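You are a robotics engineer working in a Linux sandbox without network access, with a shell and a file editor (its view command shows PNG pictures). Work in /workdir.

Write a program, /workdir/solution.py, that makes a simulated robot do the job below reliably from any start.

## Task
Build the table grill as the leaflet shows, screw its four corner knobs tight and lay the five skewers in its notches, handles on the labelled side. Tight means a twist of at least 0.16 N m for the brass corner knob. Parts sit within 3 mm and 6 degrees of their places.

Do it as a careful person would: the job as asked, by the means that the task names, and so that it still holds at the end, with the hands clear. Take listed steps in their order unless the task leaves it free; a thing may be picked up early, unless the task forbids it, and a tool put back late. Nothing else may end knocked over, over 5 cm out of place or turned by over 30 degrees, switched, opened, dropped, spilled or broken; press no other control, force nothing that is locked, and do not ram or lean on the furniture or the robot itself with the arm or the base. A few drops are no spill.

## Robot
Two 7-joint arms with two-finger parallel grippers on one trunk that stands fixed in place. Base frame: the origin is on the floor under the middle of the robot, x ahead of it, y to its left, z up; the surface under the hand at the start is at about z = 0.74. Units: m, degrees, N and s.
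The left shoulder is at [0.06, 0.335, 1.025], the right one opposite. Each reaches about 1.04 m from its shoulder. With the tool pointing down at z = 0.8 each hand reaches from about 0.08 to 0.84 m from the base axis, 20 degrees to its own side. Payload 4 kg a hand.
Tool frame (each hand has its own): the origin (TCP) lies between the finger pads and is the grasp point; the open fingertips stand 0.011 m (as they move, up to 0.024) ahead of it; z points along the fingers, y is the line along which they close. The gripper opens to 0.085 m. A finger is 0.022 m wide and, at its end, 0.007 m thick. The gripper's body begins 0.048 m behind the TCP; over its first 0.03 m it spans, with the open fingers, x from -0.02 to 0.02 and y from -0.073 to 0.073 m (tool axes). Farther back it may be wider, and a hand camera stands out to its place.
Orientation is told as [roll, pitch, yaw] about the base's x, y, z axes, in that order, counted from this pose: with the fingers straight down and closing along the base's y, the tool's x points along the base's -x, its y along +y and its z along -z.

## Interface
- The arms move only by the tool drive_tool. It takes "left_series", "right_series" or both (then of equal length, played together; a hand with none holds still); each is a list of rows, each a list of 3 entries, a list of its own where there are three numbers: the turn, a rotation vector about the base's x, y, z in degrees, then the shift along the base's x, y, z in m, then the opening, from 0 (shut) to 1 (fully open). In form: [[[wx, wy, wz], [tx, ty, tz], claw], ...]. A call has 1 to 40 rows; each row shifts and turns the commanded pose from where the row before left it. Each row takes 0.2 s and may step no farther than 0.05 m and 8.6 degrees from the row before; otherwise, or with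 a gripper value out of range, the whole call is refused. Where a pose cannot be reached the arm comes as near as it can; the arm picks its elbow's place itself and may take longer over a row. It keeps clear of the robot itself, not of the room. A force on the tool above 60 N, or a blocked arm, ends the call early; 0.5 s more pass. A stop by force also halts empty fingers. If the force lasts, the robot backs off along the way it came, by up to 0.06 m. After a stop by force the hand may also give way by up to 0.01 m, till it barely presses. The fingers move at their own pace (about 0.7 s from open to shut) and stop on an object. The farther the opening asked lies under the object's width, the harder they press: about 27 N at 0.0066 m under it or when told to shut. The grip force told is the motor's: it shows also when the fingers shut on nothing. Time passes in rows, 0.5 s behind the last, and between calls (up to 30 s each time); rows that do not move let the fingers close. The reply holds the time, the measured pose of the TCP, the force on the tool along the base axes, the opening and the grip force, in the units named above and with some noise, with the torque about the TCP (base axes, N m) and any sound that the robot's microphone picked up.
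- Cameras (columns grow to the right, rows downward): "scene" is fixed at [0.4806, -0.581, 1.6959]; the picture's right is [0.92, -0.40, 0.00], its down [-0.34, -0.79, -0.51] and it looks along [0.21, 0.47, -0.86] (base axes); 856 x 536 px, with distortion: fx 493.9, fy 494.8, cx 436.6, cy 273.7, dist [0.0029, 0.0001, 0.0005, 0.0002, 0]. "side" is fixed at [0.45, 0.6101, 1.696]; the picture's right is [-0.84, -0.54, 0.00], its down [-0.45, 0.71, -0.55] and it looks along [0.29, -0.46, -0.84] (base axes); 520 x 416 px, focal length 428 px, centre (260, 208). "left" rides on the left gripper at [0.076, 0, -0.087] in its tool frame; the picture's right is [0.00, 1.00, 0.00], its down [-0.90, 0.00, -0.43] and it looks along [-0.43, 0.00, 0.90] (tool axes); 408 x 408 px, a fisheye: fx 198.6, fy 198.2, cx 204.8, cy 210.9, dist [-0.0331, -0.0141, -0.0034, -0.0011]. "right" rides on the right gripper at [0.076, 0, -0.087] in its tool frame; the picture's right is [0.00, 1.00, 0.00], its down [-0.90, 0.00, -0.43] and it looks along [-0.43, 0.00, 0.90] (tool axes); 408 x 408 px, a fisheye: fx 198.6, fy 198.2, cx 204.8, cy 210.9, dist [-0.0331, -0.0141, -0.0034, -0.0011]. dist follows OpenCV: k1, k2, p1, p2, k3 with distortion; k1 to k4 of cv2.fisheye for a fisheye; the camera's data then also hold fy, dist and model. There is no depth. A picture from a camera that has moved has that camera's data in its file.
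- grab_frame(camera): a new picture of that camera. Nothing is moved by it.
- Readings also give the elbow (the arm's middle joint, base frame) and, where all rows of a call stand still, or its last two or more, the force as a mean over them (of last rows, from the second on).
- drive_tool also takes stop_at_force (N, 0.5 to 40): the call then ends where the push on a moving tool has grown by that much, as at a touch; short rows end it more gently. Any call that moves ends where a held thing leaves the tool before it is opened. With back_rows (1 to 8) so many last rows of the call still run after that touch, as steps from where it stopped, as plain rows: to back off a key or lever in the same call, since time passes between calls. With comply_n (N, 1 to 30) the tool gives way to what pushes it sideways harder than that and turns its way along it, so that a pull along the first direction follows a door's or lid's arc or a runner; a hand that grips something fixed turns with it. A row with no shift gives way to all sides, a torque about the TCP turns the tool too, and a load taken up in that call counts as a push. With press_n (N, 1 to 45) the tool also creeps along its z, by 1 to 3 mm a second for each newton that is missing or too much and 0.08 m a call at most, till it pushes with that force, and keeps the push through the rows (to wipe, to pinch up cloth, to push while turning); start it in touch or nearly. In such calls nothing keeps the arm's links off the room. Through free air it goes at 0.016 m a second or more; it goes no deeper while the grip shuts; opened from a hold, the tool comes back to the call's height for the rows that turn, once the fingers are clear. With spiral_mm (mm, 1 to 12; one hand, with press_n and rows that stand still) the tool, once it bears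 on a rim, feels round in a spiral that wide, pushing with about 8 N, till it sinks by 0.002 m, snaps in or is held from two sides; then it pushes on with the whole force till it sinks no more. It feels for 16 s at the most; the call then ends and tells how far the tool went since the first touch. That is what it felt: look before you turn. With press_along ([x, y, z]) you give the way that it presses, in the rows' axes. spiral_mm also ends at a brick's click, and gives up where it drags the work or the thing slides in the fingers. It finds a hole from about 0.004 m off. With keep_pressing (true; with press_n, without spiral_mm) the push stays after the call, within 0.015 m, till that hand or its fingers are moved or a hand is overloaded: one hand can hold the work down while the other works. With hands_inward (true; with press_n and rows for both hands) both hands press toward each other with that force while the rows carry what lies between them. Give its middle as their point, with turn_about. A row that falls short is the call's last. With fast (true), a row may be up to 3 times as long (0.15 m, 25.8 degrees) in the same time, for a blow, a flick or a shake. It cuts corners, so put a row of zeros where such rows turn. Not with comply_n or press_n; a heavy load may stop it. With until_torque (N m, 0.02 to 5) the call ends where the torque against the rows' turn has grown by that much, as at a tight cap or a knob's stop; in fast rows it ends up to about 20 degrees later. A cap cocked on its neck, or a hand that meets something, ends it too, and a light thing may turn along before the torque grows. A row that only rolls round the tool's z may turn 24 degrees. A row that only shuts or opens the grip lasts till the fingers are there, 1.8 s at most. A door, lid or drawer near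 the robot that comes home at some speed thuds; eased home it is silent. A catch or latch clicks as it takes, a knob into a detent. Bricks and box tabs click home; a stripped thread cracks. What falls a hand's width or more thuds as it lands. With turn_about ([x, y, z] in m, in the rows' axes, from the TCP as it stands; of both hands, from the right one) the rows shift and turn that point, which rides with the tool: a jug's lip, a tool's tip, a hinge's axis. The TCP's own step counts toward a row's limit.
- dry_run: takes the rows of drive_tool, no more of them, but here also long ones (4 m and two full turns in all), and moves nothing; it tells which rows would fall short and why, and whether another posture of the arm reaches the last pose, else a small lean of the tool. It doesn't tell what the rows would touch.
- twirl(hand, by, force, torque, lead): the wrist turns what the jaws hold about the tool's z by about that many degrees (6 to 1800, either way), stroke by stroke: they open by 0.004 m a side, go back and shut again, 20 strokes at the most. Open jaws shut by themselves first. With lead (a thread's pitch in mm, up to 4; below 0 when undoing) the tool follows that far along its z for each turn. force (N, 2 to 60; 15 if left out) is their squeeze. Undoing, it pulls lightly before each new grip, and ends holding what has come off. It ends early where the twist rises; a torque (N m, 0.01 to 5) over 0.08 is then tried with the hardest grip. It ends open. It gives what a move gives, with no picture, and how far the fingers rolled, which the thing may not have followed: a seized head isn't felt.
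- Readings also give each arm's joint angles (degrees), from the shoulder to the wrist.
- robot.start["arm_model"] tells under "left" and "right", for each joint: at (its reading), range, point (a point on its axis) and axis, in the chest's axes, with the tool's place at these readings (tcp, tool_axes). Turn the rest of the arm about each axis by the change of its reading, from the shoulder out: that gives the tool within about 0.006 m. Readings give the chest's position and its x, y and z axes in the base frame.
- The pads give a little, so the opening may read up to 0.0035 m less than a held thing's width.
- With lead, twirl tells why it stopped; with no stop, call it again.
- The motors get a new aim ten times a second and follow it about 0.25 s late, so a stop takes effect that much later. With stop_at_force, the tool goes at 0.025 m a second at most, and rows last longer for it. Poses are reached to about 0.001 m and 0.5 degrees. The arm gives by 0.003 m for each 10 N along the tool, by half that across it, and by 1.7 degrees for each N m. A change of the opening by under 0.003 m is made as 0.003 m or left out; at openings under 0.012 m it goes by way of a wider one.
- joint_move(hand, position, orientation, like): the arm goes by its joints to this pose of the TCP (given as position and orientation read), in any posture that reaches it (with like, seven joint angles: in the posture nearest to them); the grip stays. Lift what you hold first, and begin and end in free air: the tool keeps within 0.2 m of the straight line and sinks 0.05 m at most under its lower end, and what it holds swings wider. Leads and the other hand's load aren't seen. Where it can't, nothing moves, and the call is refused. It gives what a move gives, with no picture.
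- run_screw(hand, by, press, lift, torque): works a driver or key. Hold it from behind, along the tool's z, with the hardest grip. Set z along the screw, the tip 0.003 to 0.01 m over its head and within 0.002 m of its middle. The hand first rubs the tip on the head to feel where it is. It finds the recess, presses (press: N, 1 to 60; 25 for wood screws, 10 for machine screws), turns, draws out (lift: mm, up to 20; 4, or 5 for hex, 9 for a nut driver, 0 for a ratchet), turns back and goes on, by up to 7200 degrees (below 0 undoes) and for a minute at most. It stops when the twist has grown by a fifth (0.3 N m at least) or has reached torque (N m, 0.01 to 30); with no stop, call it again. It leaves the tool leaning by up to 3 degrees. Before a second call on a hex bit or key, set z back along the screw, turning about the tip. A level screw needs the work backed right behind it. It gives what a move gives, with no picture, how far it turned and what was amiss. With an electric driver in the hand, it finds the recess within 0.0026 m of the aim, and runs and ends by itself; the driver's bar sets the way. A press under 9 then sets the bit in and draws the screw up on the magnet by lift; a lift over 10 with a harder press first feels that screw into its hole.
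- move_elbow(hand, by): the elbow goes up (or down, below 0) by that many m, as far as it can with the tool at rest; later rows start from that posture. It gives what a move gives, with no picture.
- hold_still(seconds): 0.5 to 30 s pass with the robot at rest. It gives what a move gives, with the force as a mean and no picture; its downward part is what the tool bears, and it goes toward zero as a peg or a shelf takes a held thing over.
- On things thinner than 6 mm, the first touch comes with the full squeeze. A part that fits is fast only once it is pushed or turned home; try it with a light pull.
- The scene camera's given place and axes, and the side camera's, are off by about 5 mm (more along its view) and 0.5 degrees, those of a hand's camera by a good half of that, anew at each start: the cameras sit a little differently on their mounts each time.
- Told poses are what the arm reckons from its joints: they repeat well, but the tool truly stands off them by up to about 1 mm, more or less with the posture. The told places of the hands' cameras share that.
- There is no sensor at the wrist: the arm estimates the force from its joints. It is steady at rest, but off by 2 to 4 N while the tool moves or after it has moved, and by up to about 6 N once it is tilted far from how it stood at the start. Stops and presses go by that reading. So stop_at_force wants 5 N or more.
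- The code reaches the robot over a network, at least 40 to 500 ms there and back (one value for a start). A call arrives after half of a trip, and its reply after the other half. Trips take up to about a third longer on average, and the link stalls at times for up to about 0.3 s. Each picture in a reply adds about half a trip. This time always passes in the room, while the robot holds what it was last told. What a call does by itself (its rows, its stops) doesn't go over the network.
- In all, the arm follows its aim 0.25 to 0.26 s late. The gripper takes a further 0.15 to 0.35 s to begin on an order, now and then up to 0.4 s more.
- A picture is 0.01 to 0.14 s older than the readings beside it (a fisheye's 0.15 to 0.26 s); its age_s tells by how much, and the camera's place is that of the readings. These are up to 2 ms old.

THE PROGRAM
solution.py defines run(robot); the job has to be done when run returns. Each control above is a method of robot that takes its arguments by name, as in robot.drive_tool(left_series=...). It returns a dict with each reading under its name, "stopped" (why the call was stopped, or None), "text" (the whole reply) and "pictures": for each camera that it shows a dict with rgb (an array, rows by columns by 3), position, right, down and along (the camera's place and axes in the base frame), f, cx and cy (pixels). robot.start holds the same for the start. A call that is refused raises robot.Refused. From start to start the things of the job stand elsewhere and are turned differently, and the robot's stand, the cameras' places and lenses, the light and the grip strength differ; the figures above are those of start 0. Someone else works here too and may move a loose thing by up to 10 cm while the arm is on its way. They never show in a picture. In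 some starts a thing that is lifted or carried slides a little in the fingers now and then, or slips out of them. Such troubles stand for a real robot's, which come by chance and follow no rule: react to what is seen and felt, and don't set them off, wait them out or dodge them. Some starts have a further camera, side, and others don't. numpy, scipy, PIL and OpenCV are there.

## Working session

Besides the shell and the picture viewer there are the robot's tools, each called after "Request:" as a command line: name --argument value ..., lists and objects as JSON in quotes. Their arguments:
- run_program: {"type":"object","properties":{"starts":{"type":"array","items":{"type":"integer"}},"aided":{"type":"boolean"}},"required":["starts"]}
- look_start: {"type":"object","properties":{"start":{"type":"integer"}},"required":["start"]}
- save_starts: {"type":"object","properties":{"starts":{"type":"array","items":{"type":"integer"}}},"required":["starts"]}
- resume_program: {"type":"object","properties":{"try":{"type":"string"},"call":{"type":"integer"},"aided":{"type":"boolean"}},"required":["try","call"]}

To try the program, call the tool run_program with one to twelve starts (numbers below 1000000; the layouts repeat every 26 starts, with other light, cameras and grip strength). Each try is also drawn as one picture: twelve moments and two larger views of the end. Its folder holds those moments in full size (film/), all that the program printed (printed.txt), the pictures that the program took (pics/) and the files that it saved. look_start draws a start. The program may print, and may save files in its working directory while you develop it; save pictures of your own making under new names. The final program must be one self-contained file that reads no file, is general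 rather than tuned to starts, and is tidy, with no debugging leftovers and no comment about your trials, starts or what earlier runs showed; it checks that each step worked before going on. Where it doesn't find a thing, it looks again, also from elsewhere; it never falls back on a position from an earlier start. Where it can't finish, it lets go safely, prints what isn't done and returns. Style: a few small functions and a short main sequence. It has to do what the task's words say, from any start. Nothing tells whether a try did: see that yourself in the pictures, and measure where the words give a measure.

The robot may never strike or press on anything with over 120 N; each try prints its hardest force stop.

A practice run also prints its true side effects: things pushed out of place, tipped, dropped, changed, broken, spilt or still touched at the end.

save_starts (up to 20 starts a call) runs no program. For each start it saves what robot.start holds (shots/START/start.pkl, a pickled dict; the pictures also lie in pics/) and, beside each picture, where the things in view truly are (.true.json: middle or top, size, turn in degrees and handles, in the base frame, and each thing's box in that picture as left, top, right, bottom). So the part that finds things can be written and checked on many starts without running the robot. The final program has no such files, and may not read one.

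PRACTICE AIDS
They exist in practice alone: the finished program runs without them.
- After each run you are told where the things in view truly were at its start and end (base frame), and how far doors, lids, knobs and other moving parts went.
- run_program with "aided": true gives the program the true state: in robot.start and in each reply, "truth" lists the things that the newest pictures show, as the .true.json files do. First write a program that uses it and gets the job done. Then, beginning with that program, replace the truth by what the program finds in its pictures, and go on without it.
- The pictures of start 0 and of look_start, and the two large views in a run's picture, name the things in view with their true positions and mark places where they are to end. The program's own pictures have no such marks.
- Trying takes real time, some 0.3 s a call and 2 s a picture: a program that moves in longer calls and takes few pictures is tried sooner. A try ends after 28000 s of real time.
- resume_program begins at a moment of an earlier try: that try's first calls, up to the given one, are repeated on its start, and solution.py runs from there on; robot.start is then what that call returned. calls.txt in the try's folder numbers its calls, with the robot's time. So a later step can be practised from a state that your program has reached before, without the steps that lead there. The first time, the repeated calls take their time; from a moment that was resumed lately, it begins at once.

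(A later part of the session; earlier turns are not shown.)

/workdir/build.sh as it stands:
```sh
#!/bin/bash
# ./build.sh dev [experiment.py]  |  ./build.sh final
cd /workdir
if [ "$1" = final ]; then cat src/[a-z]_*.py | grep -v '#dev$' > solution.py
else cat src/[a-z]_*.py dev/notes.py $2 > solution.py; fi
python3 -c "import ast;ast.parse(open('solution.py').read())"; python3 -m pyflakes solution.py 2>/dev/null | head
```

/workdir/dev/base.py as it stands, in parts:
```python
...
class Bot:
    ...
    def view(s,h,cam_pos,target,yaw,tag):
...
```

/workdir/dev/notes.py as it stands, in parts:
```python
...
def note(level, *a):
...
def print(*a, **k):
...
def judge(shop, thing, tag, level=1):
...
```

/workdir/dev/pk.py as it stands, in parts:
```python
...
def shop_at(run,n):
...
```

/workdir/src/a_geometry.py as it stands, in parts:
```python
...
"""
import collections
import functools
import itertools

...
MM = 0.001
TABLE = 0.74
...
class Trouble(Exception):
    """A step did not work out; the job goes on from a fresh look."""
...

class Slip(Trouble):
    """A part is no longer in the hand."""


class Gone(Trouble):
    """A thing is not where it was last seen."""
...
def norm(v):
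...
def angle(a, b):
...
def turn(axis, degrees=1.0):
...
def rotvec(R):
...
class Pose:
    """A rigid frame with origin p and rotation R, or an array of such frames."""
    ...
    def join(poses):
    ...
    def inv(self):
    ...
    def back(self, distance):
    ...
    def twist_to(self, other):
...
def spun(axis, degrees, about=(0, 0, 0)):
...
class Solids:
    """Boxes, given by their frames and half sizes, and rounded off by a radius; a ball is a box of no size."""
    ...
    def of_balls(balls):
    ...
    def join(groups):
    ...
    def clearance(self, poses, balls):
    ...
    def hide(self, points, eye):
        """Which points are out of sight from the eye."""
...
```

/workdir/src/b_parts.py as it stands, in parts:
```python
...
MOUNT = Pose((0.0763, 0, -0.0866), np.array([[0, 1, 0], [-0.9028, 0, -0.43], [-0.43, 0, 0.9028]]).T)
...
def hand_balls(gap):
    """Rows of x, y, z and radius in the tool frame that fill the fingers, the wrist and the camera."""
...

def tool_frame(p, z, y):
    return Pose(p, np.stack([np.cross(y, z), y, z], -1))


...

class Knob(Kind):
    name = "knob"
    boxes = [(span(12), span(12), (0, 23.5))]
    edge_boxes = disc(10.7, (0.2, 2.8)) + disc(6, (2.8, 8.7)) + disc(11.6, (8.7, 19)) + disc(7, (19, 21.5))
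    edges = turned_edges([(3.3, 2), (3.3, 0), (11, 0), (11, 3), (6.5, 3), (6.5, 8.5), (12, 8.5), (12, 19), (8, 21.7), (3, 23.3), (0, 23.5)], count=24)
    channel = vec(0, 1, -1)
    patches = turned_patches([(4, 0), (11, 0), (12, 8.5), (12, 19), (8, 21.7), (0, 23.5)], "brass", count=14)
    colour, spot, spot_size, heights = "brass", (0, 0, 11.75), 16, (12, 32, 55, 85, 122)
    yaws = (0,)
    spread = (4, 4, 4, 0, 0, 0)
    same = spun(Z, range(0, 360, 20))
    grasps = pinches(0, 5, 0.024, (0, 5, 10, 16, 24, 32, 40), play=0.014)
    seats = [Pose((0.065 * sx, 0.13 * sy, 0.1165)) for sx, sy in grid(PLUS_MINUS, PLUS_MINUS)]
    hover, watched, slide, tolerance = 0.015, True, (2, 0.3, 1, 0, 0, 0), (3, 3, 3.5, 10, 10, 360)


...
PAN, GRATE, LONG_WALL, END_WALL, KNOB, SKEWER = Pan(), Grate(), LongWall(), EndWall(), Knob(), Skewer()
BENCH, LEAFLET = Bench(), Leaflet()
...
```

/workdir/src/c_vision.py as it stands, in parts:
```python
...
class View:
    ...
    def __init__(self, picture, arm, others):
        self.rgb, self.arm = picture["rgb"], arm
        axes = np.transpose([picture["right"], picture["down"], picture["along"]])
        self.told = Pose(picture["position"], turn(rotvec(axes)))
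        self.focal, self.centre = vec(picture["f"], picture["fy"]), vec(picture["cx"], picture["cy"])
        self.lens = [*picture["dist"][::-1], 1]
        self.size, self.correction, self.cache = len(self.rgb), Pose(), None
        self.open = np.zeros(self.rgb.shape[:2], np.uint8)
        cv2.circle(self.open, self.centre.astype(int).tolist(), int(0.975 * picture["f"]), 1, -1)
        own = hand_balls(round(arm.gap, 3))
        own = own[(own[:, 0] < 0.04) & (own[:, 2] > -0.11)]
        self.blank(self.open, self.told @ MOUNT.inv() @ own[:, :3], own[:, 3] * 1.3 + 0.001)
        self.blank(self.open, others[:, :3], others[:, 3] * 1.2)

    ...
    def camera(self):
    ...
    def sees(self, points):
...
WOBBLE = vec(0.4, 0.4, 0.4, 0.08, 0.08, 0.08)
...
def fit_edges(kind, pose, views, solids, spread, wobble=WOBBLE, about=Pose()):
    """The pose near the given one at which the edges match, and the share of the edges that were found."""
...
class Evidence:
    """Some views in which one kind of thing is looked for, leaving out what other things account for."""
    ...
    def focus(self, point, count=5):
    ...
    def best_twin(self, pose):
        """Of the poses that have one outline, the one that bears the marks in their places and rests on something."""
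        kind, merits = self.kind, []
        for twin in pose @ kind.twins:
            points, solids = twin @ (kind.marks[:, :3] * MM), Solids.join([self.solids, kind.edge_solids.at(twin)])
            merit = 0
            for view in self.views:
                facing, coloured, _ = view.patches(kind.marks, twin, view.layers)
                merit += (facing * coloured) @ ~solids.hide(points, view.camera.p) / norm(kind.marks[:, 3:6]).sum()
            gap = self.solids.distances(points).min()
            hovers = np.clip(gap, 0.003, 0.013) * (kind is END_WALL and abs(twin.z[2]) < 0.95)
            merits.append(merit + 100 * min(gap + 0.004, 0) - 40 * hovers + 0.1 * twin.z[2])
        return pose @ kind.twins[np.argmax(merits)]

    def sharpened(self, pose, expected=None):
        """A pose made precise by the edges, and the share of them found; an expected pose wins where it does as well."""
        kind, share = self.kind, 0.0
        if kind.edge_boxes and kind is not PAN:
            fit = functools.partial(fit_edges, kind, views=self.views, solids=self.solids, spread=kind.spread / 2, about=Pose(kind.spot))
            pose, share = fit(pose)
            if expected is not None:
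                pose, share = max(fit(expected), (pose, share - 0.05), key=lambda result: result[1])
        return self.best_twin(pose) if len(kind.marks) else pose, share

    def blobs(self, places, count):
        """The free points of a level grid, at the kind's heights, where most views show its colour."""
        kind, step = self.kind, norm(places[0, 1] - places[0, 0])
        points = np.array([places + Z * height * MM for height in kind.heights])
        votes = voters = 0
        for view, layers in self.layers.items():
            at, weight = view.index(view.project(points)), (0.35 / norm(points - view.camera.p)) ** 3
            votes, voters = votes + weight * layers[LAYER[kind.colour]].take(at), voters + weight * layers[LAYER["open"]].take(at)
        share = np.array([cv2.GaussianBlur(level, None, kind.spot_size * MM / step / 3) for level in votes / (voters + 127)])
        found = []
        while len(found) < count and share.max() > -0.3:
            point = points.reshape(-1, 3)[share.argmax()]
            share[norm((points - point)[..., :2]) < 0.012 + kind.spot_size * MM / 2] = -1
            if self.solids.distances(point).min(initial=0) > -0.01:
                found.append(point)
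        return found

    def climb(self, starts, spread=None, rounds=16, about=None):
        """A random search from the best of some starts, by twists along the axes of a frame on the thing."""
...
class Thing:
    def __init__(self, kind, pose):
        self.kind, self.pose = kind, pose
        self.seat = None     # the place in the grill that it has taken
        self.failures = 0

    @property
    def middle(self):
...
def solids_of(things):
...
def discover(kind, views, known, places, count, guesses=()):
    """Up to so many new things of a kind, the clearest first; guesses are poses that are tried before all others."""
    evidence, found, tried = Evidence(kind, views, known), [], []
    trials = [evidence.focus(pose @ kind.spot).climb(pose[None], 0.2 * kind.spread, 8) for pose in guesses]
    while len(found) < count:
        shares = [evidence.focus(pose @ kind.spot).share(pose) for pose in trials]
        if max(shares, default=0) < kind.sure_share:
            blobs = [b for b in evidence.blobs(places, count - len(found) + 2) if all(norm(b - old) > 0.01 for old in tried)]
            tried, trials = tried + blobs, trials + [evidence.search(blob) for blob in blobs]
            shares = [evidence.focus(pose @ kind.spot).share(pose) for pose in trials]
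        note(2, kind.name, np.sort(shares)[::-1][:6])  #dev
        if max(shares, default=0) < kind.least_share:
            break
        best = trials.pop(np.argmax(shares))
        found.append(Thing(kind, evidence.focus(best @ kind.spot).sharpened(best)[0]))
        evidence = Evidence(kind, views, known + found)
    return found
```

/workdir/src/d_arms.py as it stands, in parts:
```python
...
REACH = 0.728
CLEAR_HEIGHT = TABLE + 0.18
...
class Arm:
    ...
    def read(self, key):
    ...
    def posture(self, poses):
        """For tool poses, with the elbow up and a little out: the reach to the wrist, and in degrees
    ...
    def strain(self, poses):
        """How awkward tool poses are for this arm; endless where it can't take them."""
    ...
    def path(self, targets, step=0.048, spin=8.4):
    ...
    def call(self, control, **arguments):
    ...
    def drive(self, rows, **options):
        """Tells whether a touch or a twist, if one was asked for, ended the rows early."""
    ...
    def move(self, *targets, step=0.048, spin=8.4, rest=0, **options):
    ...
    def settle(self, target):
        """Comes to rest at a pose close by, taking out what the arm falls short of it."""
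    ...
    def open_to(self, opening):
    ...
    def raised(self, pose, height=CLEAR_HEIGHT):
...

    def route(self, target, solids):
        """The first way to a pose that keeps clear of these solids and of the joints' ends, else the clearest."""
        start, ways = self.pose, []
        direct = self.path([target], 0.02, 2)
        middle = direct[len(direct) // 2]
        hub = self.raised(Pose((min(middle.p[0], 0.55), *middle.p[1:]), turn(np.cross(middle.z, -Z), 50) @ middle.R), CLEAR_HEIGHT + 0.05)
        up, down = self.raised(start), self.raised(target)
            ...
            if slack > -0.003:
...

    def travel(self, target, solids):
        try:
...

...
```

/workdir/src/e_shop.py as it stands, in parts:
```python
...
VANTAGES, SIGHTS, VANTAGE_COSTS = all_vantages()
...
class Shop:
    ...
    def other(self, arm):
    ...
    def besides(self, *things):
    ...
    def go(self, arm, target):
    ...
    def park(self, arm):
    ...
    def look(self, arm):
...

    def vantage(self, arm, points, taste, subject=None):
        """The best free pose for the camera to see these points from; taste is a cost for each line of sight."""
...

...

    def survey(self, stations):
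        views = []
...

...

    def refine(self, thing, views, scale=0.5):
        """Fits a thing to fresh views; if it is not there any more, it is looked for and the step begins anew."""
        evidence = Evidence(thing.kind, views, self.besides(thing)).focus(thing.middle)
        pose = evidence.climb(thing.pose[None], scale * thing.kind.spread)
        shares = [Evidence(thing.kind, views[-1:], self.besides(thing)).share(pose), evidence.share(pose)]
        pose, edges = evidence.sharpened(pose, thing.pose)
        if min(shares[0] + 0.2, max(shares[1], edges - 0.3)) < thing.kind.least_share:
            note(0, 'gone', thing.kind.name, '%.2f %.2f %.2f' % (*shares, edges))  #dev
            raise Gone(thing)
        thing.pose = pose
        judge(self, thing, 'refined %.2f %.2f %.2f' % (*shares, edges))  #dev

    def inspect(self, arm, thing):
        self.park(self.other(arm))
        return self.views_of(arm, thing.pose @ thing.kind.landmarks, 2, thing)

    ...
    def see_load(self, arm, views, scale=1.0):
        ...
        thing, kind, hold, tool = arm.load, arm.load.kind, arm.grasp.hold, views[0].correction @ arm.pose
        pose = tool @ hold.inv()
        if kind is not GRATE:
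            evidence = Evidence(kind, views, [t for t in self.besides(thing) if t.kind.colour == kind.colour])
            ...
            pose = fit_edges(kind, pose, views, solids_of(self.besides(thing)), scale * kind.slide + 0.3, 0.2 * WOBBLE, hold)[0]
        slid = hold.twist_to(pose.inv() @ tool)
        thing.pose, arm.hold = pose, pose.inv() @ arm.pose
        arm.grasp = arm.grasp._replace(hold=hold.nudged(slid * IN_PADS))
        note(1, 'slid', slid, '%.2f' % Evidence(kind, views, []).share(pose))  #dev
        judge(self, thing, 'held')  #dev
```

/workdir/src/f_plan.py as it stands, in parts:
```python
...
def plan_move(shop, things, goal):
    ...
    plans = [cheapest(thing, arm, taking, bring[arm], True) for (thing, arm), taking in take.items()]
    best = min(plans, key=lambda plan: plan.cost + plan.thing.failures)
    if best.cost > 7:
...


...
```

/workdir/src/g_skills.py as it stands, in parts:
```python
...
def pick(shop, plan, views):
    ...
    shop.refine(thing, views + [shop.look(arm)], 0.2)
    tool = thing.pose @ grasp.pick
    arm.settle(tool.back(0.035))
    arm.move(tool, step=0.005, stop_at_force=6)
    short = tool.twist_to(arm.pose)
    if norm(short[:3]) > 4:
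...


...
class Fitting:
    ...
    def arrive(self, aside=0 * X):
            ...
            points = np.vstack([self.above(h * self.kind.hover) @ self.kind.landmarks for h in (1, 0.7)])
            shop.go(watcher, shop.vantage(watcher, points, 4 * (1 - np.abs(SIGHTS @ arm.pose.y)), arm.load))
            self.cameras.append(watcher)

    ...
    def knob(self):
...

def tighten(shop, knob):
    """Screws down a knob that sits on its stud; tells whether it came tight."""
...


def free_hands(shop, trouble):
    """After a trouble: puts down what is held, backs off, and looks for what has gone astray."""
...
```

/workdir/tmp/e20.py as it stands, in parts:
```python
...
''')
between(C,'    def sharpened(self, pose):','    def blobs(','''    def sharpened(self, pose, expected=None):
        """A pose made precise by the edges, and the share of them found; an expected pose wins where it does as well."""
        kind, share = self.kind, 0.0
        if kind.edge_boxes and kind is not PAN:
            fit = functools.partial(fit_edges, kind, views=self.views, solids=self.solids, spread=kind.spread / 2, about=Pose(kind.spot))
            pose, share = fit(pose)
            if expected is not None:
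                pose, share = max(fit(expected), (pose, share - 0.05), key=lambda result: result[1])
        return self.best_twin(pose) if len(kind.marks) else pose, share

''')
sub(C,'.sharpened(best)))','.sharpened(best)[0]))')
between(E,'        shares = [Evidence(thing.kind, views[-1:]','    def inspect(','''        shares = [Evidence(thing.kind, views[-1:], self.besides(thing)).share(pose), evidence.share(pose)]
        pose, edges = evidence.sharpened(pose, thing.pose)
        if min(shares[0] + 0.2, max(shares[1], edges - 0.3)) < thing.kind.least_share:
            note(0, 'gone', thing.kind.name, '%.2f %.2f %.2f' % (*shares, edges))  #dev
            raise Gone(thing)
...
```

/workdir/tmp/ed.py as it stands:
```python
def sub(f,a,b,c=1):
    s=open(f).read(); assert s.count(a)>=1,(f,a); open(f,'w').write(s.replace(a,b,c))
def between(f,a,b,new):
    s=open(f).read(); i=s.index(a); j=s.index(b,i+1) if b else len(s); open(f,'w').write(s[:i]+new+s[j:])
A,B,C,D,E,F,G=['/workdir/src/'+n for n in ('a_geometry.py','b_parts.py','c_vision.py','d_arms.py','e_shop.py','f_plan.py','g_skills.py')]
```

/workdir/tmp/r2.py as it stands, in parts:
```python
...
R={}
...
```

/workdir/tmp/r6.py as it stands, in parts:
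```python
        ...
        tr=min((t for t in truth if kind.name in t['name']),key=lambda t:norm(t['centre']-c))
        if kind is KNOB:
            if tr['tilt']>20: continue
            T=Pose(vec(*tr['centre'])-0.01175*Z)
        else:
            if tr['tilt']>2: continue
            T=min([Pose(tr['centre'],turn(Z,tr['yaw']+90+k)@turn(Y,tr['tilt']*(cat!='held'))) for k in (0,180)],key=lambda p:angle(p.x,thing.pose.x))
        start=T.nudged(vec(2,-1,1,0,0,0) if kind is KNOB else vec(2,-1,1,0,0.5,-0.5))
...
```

```bash
cd /workdir && rm -rf tmp/src_bak2 && cp -r src tmp/src_bak2 && cat > tmp/e22.py <<'EOF'
from ed import *
# ---- hand
sub(A, '''def tool_frame(p, z, y):''', '''def finger_balls(gap):
    """The part of the hand that its own camera sees."""
    balls = hand_balls(round(gap, 3))
    return balls[(balls[:, 0] < 0.04) & (balls[:, 2] > -0.11)]


def tool_frame(p, z, y):''')
sub(C, '''        own = hand_balls(round(arm.gap, 3))
        own = own[(own[:, 0] < 0.04) & (own[:, 2] > -0.11)]
''', '''        own = finger_balls(arm.gap)
''')
# ---- refit
between(C, '    def sharpened(', '    def blobs(', '''    def sharpened(self, pose):
        """A roughly known pose made precise by the edges, and turned the right way round."""
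        kind = self.kind
        if kind is not PAN:
            pose = fit_edges(kind, pose, self.views, self.solids, kind.spread / 2, about=Pose(kind.spot))[0]
        return self.best_twin(pose)

    def refit(self, expected, spread, about, wobble=WOBBLE):
        """The best pose near an expected one and its share of edges; the colours may lead to it if it lies farther off."""
        results = []
        for start, handicap in ((expected, 0), (self.climb(expected[None], spread, about=about), 0.04)):
            pose, edges = fit_edges(self.kind, start, self.views, self.solids, spread + 0.3 * (spread > 0), wobble, about)
            results.append((edges + 0.5 * self.share(pose) - handicap, pose, edges))
        return max(results, key=lambda result: result[0])[1:]

''')
sub(C, '''        kind, merits = self.kind, []
        for twin''', '''        kind, merits = self.kind, []
        if len(kind.twins) == 1:
            return pose
        for twin''')
sub(C, ".sharpened(best)[0]))", ".sharpened(best)))")
between(E, '    def refine(', '    def inspect(', '''    def refine(self, thing, views, scale=0.5):
        """Fits a thing to fresh views; if it is not there any more, it is looked for and the step begins anew."""
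        kind, others = thing.kind, self.besides(thing)
        evidence = Evidence(kind, views, others).focus(thing.middle)
        pose, edges = evidence.refit(thing.pose, scale * kind.spread, Pose(kind.spot))
        latest, share = Evidence(kind, views[-1:], others).share(pose), evidence.share(pose)
        if min(latest + 0.2, max(share, edges - 0.3)) < kind.least_share:
            note(0, 'gone', thing.kind.name, '%.2f %.2f %.2f' % (latest, share, edges))  #dev
            raise Gone(thing)
        poses = evidence.best_twin(pose) @ kind.same
        thing.pose = poses[norm(thing.pose.twist_to(poses)[:, 3:]).argmin()]
        judge(self, thing, 'refined %.2f %.2f %.2f' % (latest, share, edges))  #dev

''')
between(E, '        pose = tool @ hold.inv()\n        if kind is not GRATE', '        slid = hold', '''        evidence = Evidence(kind, views, [other for other in self.besides(thing) if other.kind.colour == kind.colour])
        evidence.solids = solids_of(self.besides(thing))
        pose, edges = evidence.refit(tool @ hold.inv(), scale * kind.slide, hold, 0.2 * WOBBLE)
''')
sub(E, "'%.2f' % Evidence(kind, views, []).share(pose))", "'%.2f %.2f' % (Evidence(kind, views, []).share(pose), edges))")
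# ---- vantage
between(E, '    def vantage(', '    def survey(', '''    def go_to_see(self, arm, points, taste, subject=None):
        """Takes the camera to the best free place to see these points from; taste is a cost for each line of sight."""
        tools, now = VANTAGES + points.mean(0), arm.pose
        cost = VANTAGE_COSTS + arm.strain(tools) + taste + norm(tools.p - now.p) + angle(tools.z, now.z) / 150
        cost += np.abs(arm.posture(tools)[3] - arm.posture(now)[3]) / 200 + 0.2 * self.random.random(len(cost))
        cost += 4 * (angle((tools @ MOUNT).inv() @ points, Z) > 52).mean(1)
        obstacles, fingers, options = self.obstacles(arm), Solids.of_balls(finger_balls(arm.opening)), []
        screens = Solids.join([solids_of(self.besides(subject)), Solids.of_balls(self.other(arm).body)])
        for i in np.argsort(cost)[:800]:
            if not np.isfinite(cost[i]) or sum(option[0] < cost[i] for option in options) >= 3:
                break
            if obstacles.gaps(tools[i], arm.balls).min(initial=1) > 0.03:
                hidden = screens.hide(points, (tools[i] @ MOUNT).p) | fingers.hide(tools[i].inv() @ points, MOUNT.p)
                options.append((cost[i] + 4 * hidden.mean(), i))
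        for _, i in sorted(options)[:4]:
            with contextlib.suppress(NoWay):
                return self.go(arm, tools[i])
        raise Trouble(f"no place for the {arm.name} camera")

    def views_of(self, arm, points, count=2, subject=None):
        """Pictures of some points from directions that differ well."""
        views = []
        for _ in range(count):
            taste = sum(3 * np.exp(-(angle(SIGHTS, points.mean(0) - view.camera.p) / 45) ** 2) for view in views)
            self.go_to_see(arm, points, taste, subject)
            views.append(self.look(arm))
        return views

''')
sub(G, "shop.go(watcher, shop.vantage(watcher, points, 4 * (1 - np.abs(SIGHTS @ arm.pose.y)), arm.load))", "shop.go_to_see(watcher, points, 4 * (1 - np.abs(SIGHTS @ arm.pose.y)), arm.load)")
sub(A, "import collections\n", "import collections\nimport contextlib\n")
sub(A, '''class Slip(Trouble):''', '''class NoWay(Trouble):
    """An arm has no clear way to a pose."""


class Slip(Trouble):''')
# ---- route
between(D, '    def route(', '    def travel(', '''    def detours(self, target):
        """Lists of poses by way of which a target may be reached: the plain ones, then some drawn by lot."""
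        start, random = self.pose, np.random.default_rng(0)
        up, down, direct = self.raised(start), self.raised(target), self.path([target], 0.02, 2)
        middle = direct[len(direct) // 2]
        hub = Pose((min(middle.p[0], 0.55), *middle.p[1:]), turn(np.cross(middle.z, -Z), 50) @ middle.R)
        yield from ([], [up], [down], [up, down], [up, self.raised(hub, CLEAR_HEIGHT + 0.05), down])
        for i in range(24):
            out, into = (end.back(random.choice((0, 0.05))) + random.uniform(0, 0.12) * Z for end in (start, target))
            height = CLEAR_HEIGHT + random.uniform(0, 0.08)
            high = (out, hub + random.normal(0, 0.06, 3), into) if i % 2 else (out, into)
            yield [out, *(self.raised(pose, height) for pose in high), into]

    def route(self, target, solids):
        """The first way to a pose that keeps well clear of these solids and of the joints' ends, else the clearest."""
        ways = []
        for vias in self.detours(target):
            poses = self.path(vias + [target], 0.02, 8)
            reach, bend = self.posture(poses)[:2]
            gaps, gone = solids.clearance(poses, self.balls), np.cumsum(norm(np.diff(poses.p, axis=0, prepend=poses.p[:1])))
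            wanted = np.minimum(np.minimum(gaps[0] + 0.15 * gone, gaps[-1] + 0.15 * (gone[-1] - gone)), 0.03)
            if gaps.min() > min(0.004, gaps[0] - 0.001, gaps[-1] - 0.001) and reach.max() < max(reach[0], reach[-1], REACH) + 0.002:
                ways.append(((gaps - wanted).min() - 0.02 * (bend.max() > 112), vias))
                if ways[-1][0] > -0.003 - 0.001 * len(ways):
                    break
        if not ways:
            raise NoWay(f"no clear way for the {self.name} arm")
        slack, vias = max(ways, key=lambda way: way[0])
        note(2, 'travel', self.name, len(ways), len(vias), '%.3f' % slack)  #dev
        return [via for via in vias for _ in range(2)] + [target]

''')
# ---- pick
sub(G, '''    tool = thing.pose @ grasp.pick
    arm.settle''', '''    tool = thing.pose @ grasp.pick
    if np.abs((plan.start @ grasp.pick).twist_to(tool)).max() > 12:
        raise Trouble(f"the {thing.kind.name} lies otherwise than it seemed")
    arm.settle''')
sub(F, "key=lambda plan: plan.cost + plan.thing.failures)", "key=lambda plan: plan.cost + plan.thing.failures + 8 * norm(plan.thing.middle - shop.pan.pose.p))")
between(G, 'def tighten(', 'def free_hands(', '''def swing(knob, tool, start, end, step):
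    """Tool poses on an arc about a knob's axis."""
    return spun(Z, np.linspace(start, end, int(abs(end - start) / step) + 2), knob.pose.p) @ tool


def plan_strokes(shop, knob):
    """The arm, the tool's pose on a knob, and how far it can swing to each side of that pose."""
    solids, options = solids_of(shop.besides(knob)), []
    tools = Pose.join([(knob.pose @ KNOB.same)[:, None] @ KNOB.holds])
    for arm, half in itertools.product(shop.arms, (60, 45, 30)):
        cost = arm.strain(swing(knob, Pose(), -half, half, 25)[:, None] @ tools).max(0) + angle(tools.z, -Z) / 8 + 60 / half
        options += [(cost[i], arm, tools[i], half) for i in np.argsort(cost)[:10] if np.isfinite(cost[i])]
    for _, arm, tool, half in sorted(options, key=lambda option: option[0]):
        if solids.clearance(swing(knob, tool + -THREAD * Z, -half, half, 15), hand_balls(0.034)).min() > 0:
            return arm, tool, half
    raise Trouble("no way to turn the knob")


def tighten(shop, knob):
    """Screws down a knob that sits on its stud, stroke by stroke, and tries its twist."""
    arm, top, half = plan_strokes(shop, knob)
    note(0, 'tighten', arm.name, half, '%.0f' % angle(top.z, -Z))  #dev
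    shop.park(shop.other(arm))
    arm.opening = 0.038
    shop.go(arm, top + 0.035 * Z)
    arm.settle(top + 0.03 * Z)
    if arm.move(top + 0.001 * Z, step=0.005, stop_at_force=6) and arm.pose.p[2] > top.p[2] + 0.004:
        raise Trouble("the fingers met something on the way to a knob")
    while not knob.tight and knob.turned < 2 * 360 * THREAD / PITCH:
        tool, loose = top + -min(knob.turned / 360 * PITCH, THREAD) * Z, knob.turned < 360 * (THREAD / PITCH - 1)
        arm.opening = 0.034
        arm.drive(arm.rows(arm.path([tool, *swing(knob, tool, 0, half, 20)], spin=20), 1), fast=True)
        arm.open_to(0)
        if not 0.02 < arm.gap < 0.028:
            raise Gone(knob)
        rows = arm.rows(Pose.join([arm.pose, swing(knob, tool, half, -half, 20 if loose else 8)[1:]]))
        stopped = arm.drive(rows, fast=True) if loose else arm.drive(rows, until_torque=TIGHT)
        knob.turned += half - rotvec(arm.pose.R @ tool.R.T)[2]
        note(1, 'stroke %.0f' % knob.turned, stopped, '%.4f' % arm.gap, np.round(arm.read('ft_torque'), 2).tolist(), arm.read('force'), knob_truth(arm, knob) if not loose else '')  #dev
        arm.open_to(0.034)
        if stopped or knob.turned > 360 * (THREAD / PITCH + 0.5):
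            arm.settle(tool)
            knob.tight = "rose" in str(arm.call("twirl", hand=arm.name, by=40, force=15, torque=TIGHT, lead=PITCH / MM)["stopped"])
            note(1, 'twirl', arm.state['stopped'], arm.state.get('fingers rolled'), knob_truth(arm, knob))  #dev
            arm.open_to(0.034)
    arm.move(arm.pose + 0.04 * Z, step=0.015)


''')
sub(B, '''class Knob(Kind):''', '''PITCH, THREAD = 0.001, 0.006    # how far a knob sinks in one turn, and in all
TIGHT = 0.2


class Knob(Kind):''')
sub(C, '''        self.failures = 0
''', '''        self.failures = 0
        self.turned, self.tight = 0, False
''')
sub(G, '''            if kind is KNOB:
                tighten(shop, thing)''', '''            if kind is KNOB:
                try:
                    tighten(shop, thing)
                except Trouble as error:
                    print(error)
                    free_hands(shop, Trouble())''')
open('/workdir/dev/notes.py','a').write('''
def knob_truth(arm, knob):
    r = arm.robot.grab_frame(camera=arm.name)
    return [(round(t['centre'][2], 4), t['yaw'], t['tilt']) for t in r.get('truth', []) if 'knob' in t['name'] and norm(t['centre'] - knob.middle) < 0.04]
''')
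EOF
cd tmp && python3 e22.py && cd .. && ./build.sh dev && cat tmp/r6.py | head -40; grep -h twirl runs/020_start1/log.txt | cut -c1-330 | tail -22
```

```text
Traceback (most recent call last):
  File "/workdir/tmp/e22.py", line 3, in <module>
    sub(A, '''def tool_frame(p, z, y):''', '''def finger_balls(gap):
    ~~~^^^^^^^^^^^^^^^^^^^^^^^^^^^^^^^^^^^^^^^^^^^^^^^^^^^^^^^^^^^^^
  File "/workdir/tmp/ed.py", line 2, in sub
    s=open(f).read(); assert s.count(a)>=1,(f,a); open(f,'w').write(s.replace(a,b,c))
                             ^^^^^^^^^^^^^
AssertionError: ('/workdir/src/a_geometry.py', 'def tool_frame(p, z, y):')
grep: runs/020_start1/log.txt: No such file or directory
```

```bash
cd /workdir && grep -n "def tool_frame" src/*.py; ls runs/020_start1 | head; ls runs/020_start1/* | tail -5; ls runs/020_start1/files 2>/dev/null | head -3; df -h . | tail -1
```

```text
src/b_parts.py:34:def tool_frame(p, z, y):
calls.txt
film
film.png
log.txt
p001.pkl
p002.pkl
p003.pkl
p004.pkl
p005.pkl
p006.pkl
196_right.png
198_right.json
198_right.png
201_right.json
201_right.png
/dev/vda        252G  2.9G   79G   4% /
```

```bash
cd /workdir && sed -i "s/^sub(A, '''def tool_frame/sub(B, '''def tool_frame/" tmp/e22.py && cd tmp && python3 e22.py && cd .. && ./build.sh dev; grep -h twirl runs/020_start1/log.txt | cut -c1-420 | tail -22; cat tmp/r6.py
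```

```text
 182 c 30 p30 twirl {'by': 180, 'force': 15, 'torque': 0.2} off [ 1.3 -0.2 -1.2] [-0.7 -0.2 -0.1] gap 0.0365 [17.1, 62.7, 3.7, 32.2, -4.9, 75.4, 5.0] fingers rolled: 180.0 | strokes: 3 [([0.77, 0.115, 0.868], 26.0, 0)]
 202 c 30 p30 twirl {'by': 180, 'force': 15, 'torque': 0.2} off [ 0.5  0.1 -1.8] [-0.4 -0.3  0. ] gap 0.0355 [17.0, 62.6, 2.6, 32.5, -3.6, 75.3, 4.7] fingers rolled: 180.0 | strokes: 3 [([0.77, 0.115, 0.867], -156.0, 0)]
 220 c 30 p30 twirl {'by': 180, 'force': 15, 'torque': 0.2} off [ 1.2 -0.2 -3.2] [-0.8 -0.1 -0.1] gap 0.0355 [16.6, 62.7, 1.6, 32.6, -3.0, 74.9, 4.6] fingers rolled: 180.0 | strokes: 3 [([0.77, 0.115, 0.867], 25.0, 0)]
 240 c 30 p30 twirl {'by': 180, 'force': 15, 'torque': 0.2} off [ 1.1  0.  -3.9] [-1.1  0.2  0.4] gap 0.0353 [16.1, 62.4, 0.6, 33.5, -2.4, 74.0, 5.0] fingers rolled: 180.0 | strokes: 3 [([0.77, 0.115, 0.866], -156.0, 0)]
 259 c 30 p30 twirl {'by': 180, 'force': 15, 'torque': 0.2} off [ 1.   0.  -4.6] [-1.3  0.1  0.4] gap 0.0355 [15.8, 62.5, -0.2, 33.4, -2.0, 74.1, 5.0] fingers rolled: 180.0 | strokes: 3 [([0.77, 0.115, 0.866], 24.0, 0)]
 279 c 30 p30 twirl {'by': 180, 'force': 15, 'torque': 0.2} off [ 0.8 -0.1 -5. ] [-1.5 -0.1  0.3] gap 0.0355 [15.7, 62.7, -0.6, 32.9, -1.6, 74.6, 4.8] fingers rolled: 180.0 | strokes: 3 [([0.77, 0.115, 0.865], -156.0, 0)]
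 299 c 30 p30 twirl {'by': 180, 'force': 15, 'torque': 0.2} off [ 0.5  0.2 -5.6] [-1.6 -0.   0.8] gap 0.0355 [15.5, 62.6, -1.0, 33.4, -1.5, 74.1, 5.3] fingers rolled: 180.0 | strokes: 3 [([0.77, 0.115, 0.865], 23.0, 0)]
 319 c 30 p30 twirl {'by': 180, 'force': 15, 'torque': 0.2} off [ 0.4  0.3 -6.3] [-1.9 -0.   1. ] gap 0.0355 [15.3, 62.7, -1.3, 33.3, -1.5, 74.2, 5.6] fingers rolled: 180.0 | strokes: 3 [([0.77, 0.115, 0.864], -157.0, 0)]
 339 c 30 p30 twirl {'by': 180, 'force': 15, 'torque': 0.2} off [ 0.5 -0.2 -6.8] [-2.2  0.1  0.8] gap 0.0355 [15.1, 62.6, -1.7, 33.6, -1.5, 73.9, 5.5] fingers rolled: 180.0 | strokes: 3 [([0.77, 0.115, 0.864], 23.0, 0)]
 359 c 30 p30 twirl {'by': 180, 'force': 15, 'torque': 0.2} off [ 0.3  0.5 -7.1] [-2.  -0.1  1.4] gap 0.0355 [15.1, 62.9, -1.7, 33.0, -1.3, 74.5, 6.0] fingers rolled: 180.0 | strokes: 3 [([0.77, 0.115, 0.863], -157.0, 0)]
 378 c 30 p30 twirl {'by': 180, 'force': 15, 'torque': 0.2} off [ 0.8  0.4 -7.5] [-2.4  0.1  0.9] gap 0.0355 [14.9, 62.8, -1.8, 33.5, -1.6, 74.0, 5.8] fingers rolled: 180.0 | strokes: 3 [([0.77, 0.115, 0.863], 23.0, 0)]
 398 c 30 p30 twirl {'by': 180, 'force': 15, 'torque': 0.2} off [ 0.2  0.6 -8.1] [-2.4  0.1  0.5] gap 0.0355 [14.9, 62.6, -1.8, 34.0, -1.6, 73.6, 5.5] fingers rolled: 180.0 | strokes: 3 [([0.77, 0.115, 0.862], -134.0, 0)]
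 411 c 30 p30 twirl {'by': 180, 'force': 15, 'torque': 0.2} off [ 0.5  0.4 -7.9] [-2.2  0.5 12.2] gap 0.0365 [14.5, 62.5, -3.6, 34.2, 0.2, 73.3, 16.4] fingers rolled: 2.0 | strokes: 2 | stopped: the twist at the wrist rose to the torque asked for [([0.77, 0.115, 0.862], -138.0, 0)]
 479 c 34 p38 twirl {'by': 90, 'force': 15, 'torque': 0.2} off [ 0.  -0.6  1.1] [-0.  -0.3 89.8] gap 0.0360 [12.8, 54.2, -2.0, 51.4, -0.2, 58.7, -83.6] fingers rolled: 90.0 | strokes: 2 [([0.77, -0.145, 0.868], -177.0, 0)]
 487 c 34 p38 twirl {'by': 90, 'force': 15, 'torque': 0.2} off [ 0.  -0.4  2.1] [  0.   -0.1 179.9] gap 0.0377 [22.1, 54.7, 22.1, 52.3, -23.4, 60.5, -162.3] fingers rolled: 90.0 | strokes: 2 [([0.77, -0.145, 0.868], 96.0, 0)]
 508 c 34 p38 twirl {'by': 90, 'force': 15, 'torque': 0.2} off [-0.1 -0.6  3.3] [  0.2   0.5 149.8] gap 0.0360 [20.6, 54.1, 17.8, 52.6, -18.9, 59.4, -134.5] fingers rolled: 90.0 | strokes: 2 [([0.77, -0.145, 0.868], 6.0, 0)]
 522 c 34 p38 twirl {'by': 90, 'force': 15, 'torque': 0.2} off [-0.9 -0.3  3.6] [  0.2   0.9 179.6] gap 0.0367 [23.4, 54.6, 24.8, 52.9, -25.2, 60.6, -161.4] fingers rolled: 90.0 | strokes: 2 [([0.77, -0.145, 0.867], -83.0, 0)]
 546 c 34 p38 twirl {'by': 90, 'force': 15, 'torque': 0.2} off [-4.1  0.1 13.9] [ -0.    0.7 119.5] gap 0.0000 [19.4, 52.7, 13.8, 53.1, -14.5, 59.3, -106.6] fingers rolled: 60.0 | strokes: 1 | stopped: the grip shut on nothing [([0.771, -0.145, 0.867], -146.0, 0)]
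import sys; sys.path.insert(0,'/workdir/dev')
from pk import *
import re
kind=KINDS[sys.argv[1]]; R={}; ims=[]
for log in sorted(glob.glob('/workdir/runs/%s_*/log.txt'%sys.argv[2])):
    run=log.split('/')[-2]; L=[l for l in open(log) if 'travel' not in l]; last=-9
    for i,l in enumerate(L):
        m=re.search(r'p(\d+) +(refined[-0-9. ]+|held )%s \[ *(\S+) +(\S+) +(\S+)\]'%kind.name,l)
        if not m: continue
        n=int(m[1]); shop=shop_at(run,n); c=vec(*map(float,m.groups()[2:]))*MM
        if run=='020_start7' and n>108: continue
        cat='held' if m[2]=='held ' else 'close' if n==last+1 else 'seat' if c[2]>0.83 else 'first'; last=n
        ns={'held':(n-1,n) if run>'020' else [n],'close':range(n-2,n+1)}.get(cat,(n-1,n))
        views=[view_at(run,k,shop) for k in ns]; truth=views[-1].truth+views[0].truth
        if cat in('held','seat'): shop.register(views)
        thing=min((t for t in shop.things if t.kind is kind),key=lambda t:norm(t.pose.p-c))
        tr=min((t for t in truth if kind.name in t['name']),key=lambda t:norm(t['centre']-c))
        if kind is KNOB:
            if tr['tilt']>20: continue
            T=Pose(vec(*tr['centre'])-0.01175*Z)
        else:
            if tr['tilt']>2: continue
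            T=min([Pose(tr['centre'],turn(Z,tr['yaw']+90+k)@turn(Y,tr['tilt']*(cat!='held'))) for k in (0,180)],key=lambda p:angle(p.x,thing.pose.x))
        start=T.nudged(vec(2,-1,1,0,0,0) if kind is KNOB else vec(2,-1,1,0,0.5,-0.5))
        ev=Evidence(kind,views,shop.besides(thing)); ab=Pose(kind.spot)
        p1=ev.climb(start[None],0.5*kind.spread)
        p2,e2=fit_edges(kind,p1,views,ev.solids,kind.spread/2,about=ab); p3,e3=fit_edges(kind,start,views,ev.solids,kind.spread/2,about=ab)
        m=lambda p,e:e+0.5*ev.share(p)
        p4=p2 if m(p2,e2)>m(p3,e3)+0.03 else p3
        for k,(p,e) in enumerate([(p1,0),(p2,e2),(p3,e3),(p4,max(e2,e3))]): R.setdefault((cat,k),[]).append(np.r_[T.twist_to(p)[[0,1,2,4,5]],e])
        if len(ims)<6 and i%5==0: ims.append(draw(views[-1],[(kind,p4)],2))
np.set_printoptions(precision=1)
for k in sorted(R): a=np.array(R[k]); print(k,len(a),'mean',a.mean(0)[:5],'sd',a.std(0)[:5],'max',np.abs(a).max(0)[:5],'e %.2f min %.2f'%(a[:,5].mean(),a[:,5].min()))
sheet(ims,3)
```

```bash
cd /workdir && cat > tmp/e23.py <<'EOF'
from ed import *
sub(G, '''    while not knob.tight and knob.turned''', '''    at = 0
    while not knob.tight and knob.turned''')
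sub(G, "arm.drive(arm.rows(arm.path([tool, *swing(knob, tool, 0, half, 20)], spin=20), 1), fast=True)", "arm.drive(arm.rows(Pose.join([arm.pose, swing(knob, tool, at, half, 20)]), 1), fast=True)")
sub(G, "        knob.turned += half - rotvec(arm.pose.R @ tool.R.T)[2]\n", "        at = rotvec(arm.pose.R @ tool.R.T)[2]\n        knob.turned += half - at\n")
sub(G, "            arm.settle(tool)\n            knob.tight", "            arm.move(*swing(knob, tool, at, 0, 8), rest=1)\n            knob.tight")
sub(G, '''knob_truth(arm, knob))  #dev
            arm.open_to(0.034)
''', '''knob_truth(arm, knob))  #dev
            arm.open_to(0.034)
            arm.settle(tool)
            at = 0
''')
EOF
cd tmp && python3 e23.py && cd .. && ./build.sh dev && cat > tmp/t1.py <<'EOF'
import sys; sys.path.insert(0,'/workdir/dev')
from pk import *
shop=shop_at('020_start7',60)
for px,py in ((0.705,0.035),(0.755,-0.065),(0.755,-0.015),(0.705,0.135)):
    shop.pan.pose=Pose((px,py,TABLE)); shop.things=[shop.pan,shop.bench]+[t for t in shop.things if t.kind is LEAFLET]
    for k in (LONG_WALL,END_WALL):
        shop.things+=[Thing(k,shop.pan.pose@s) for s in k.seats]
    for s in KNOB.seats:
        t=Thing(KNOB,shop.pan.pose@s); t0=time.time()
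        try:
            arm,tool,half=plan_strokes(shop,t); print(px,py,s.p,arm.name,half,'%.0f'%angle(tool.z,-Z),'%.1fs'%(time.time()-t0))
        except Trouble as e: print(px,py,s.p,e)
EOF
python3 tmp/t1.py
```

```text
0.705 0.035 [0.1 0.1 0.1] left 45 10 0.0s
0.705 0.035 [ 0.1 -0.1  0.1] right 45 16 0.0s
0.705 0.035 [-0.1  0.1  0.1] left 60 0 0.0s
0.705 0.035 [-0.1 -0.1  0.1] right 60 0 0.0s
0.755 -0.065 [0.1 0.1 0.1] left 30 24 0.0s
0.755 -0.065 [ 0.1 -0.1  0.1] right 30 24 0.0s
0.755 -0.065 [-0.1  0.1  0.1] left 60 0 0.0s
0.755 -0.065 [-0.1 -0.1  0.1] right 60 0 0.0s
0.755 -0.015 [0.1 0.1 0.1] left 30 24 0.0s
0.755 -0.015 [ 0.1 -0.1  0.1] right 30 24 0.0s
0.755 -0.015 [-0.1  0.1  0.1] left 60 0 0.0s
0.755 -0.015 [-0.1 -0.1  0.1] right 60 0 0.0s
0.705 0.135 [0.1 0.1 0.1] left 45 5 0.0s
0.705 0.135 [ 0.1 -0.1  0.1] left 30 24 0.0s
0.705 0.135 [-0.1  0.1  0.1] left 60 0 0.0s
0.705 0.135 [-0.1 -0.1  0.1] left 60 0 0.0s
```

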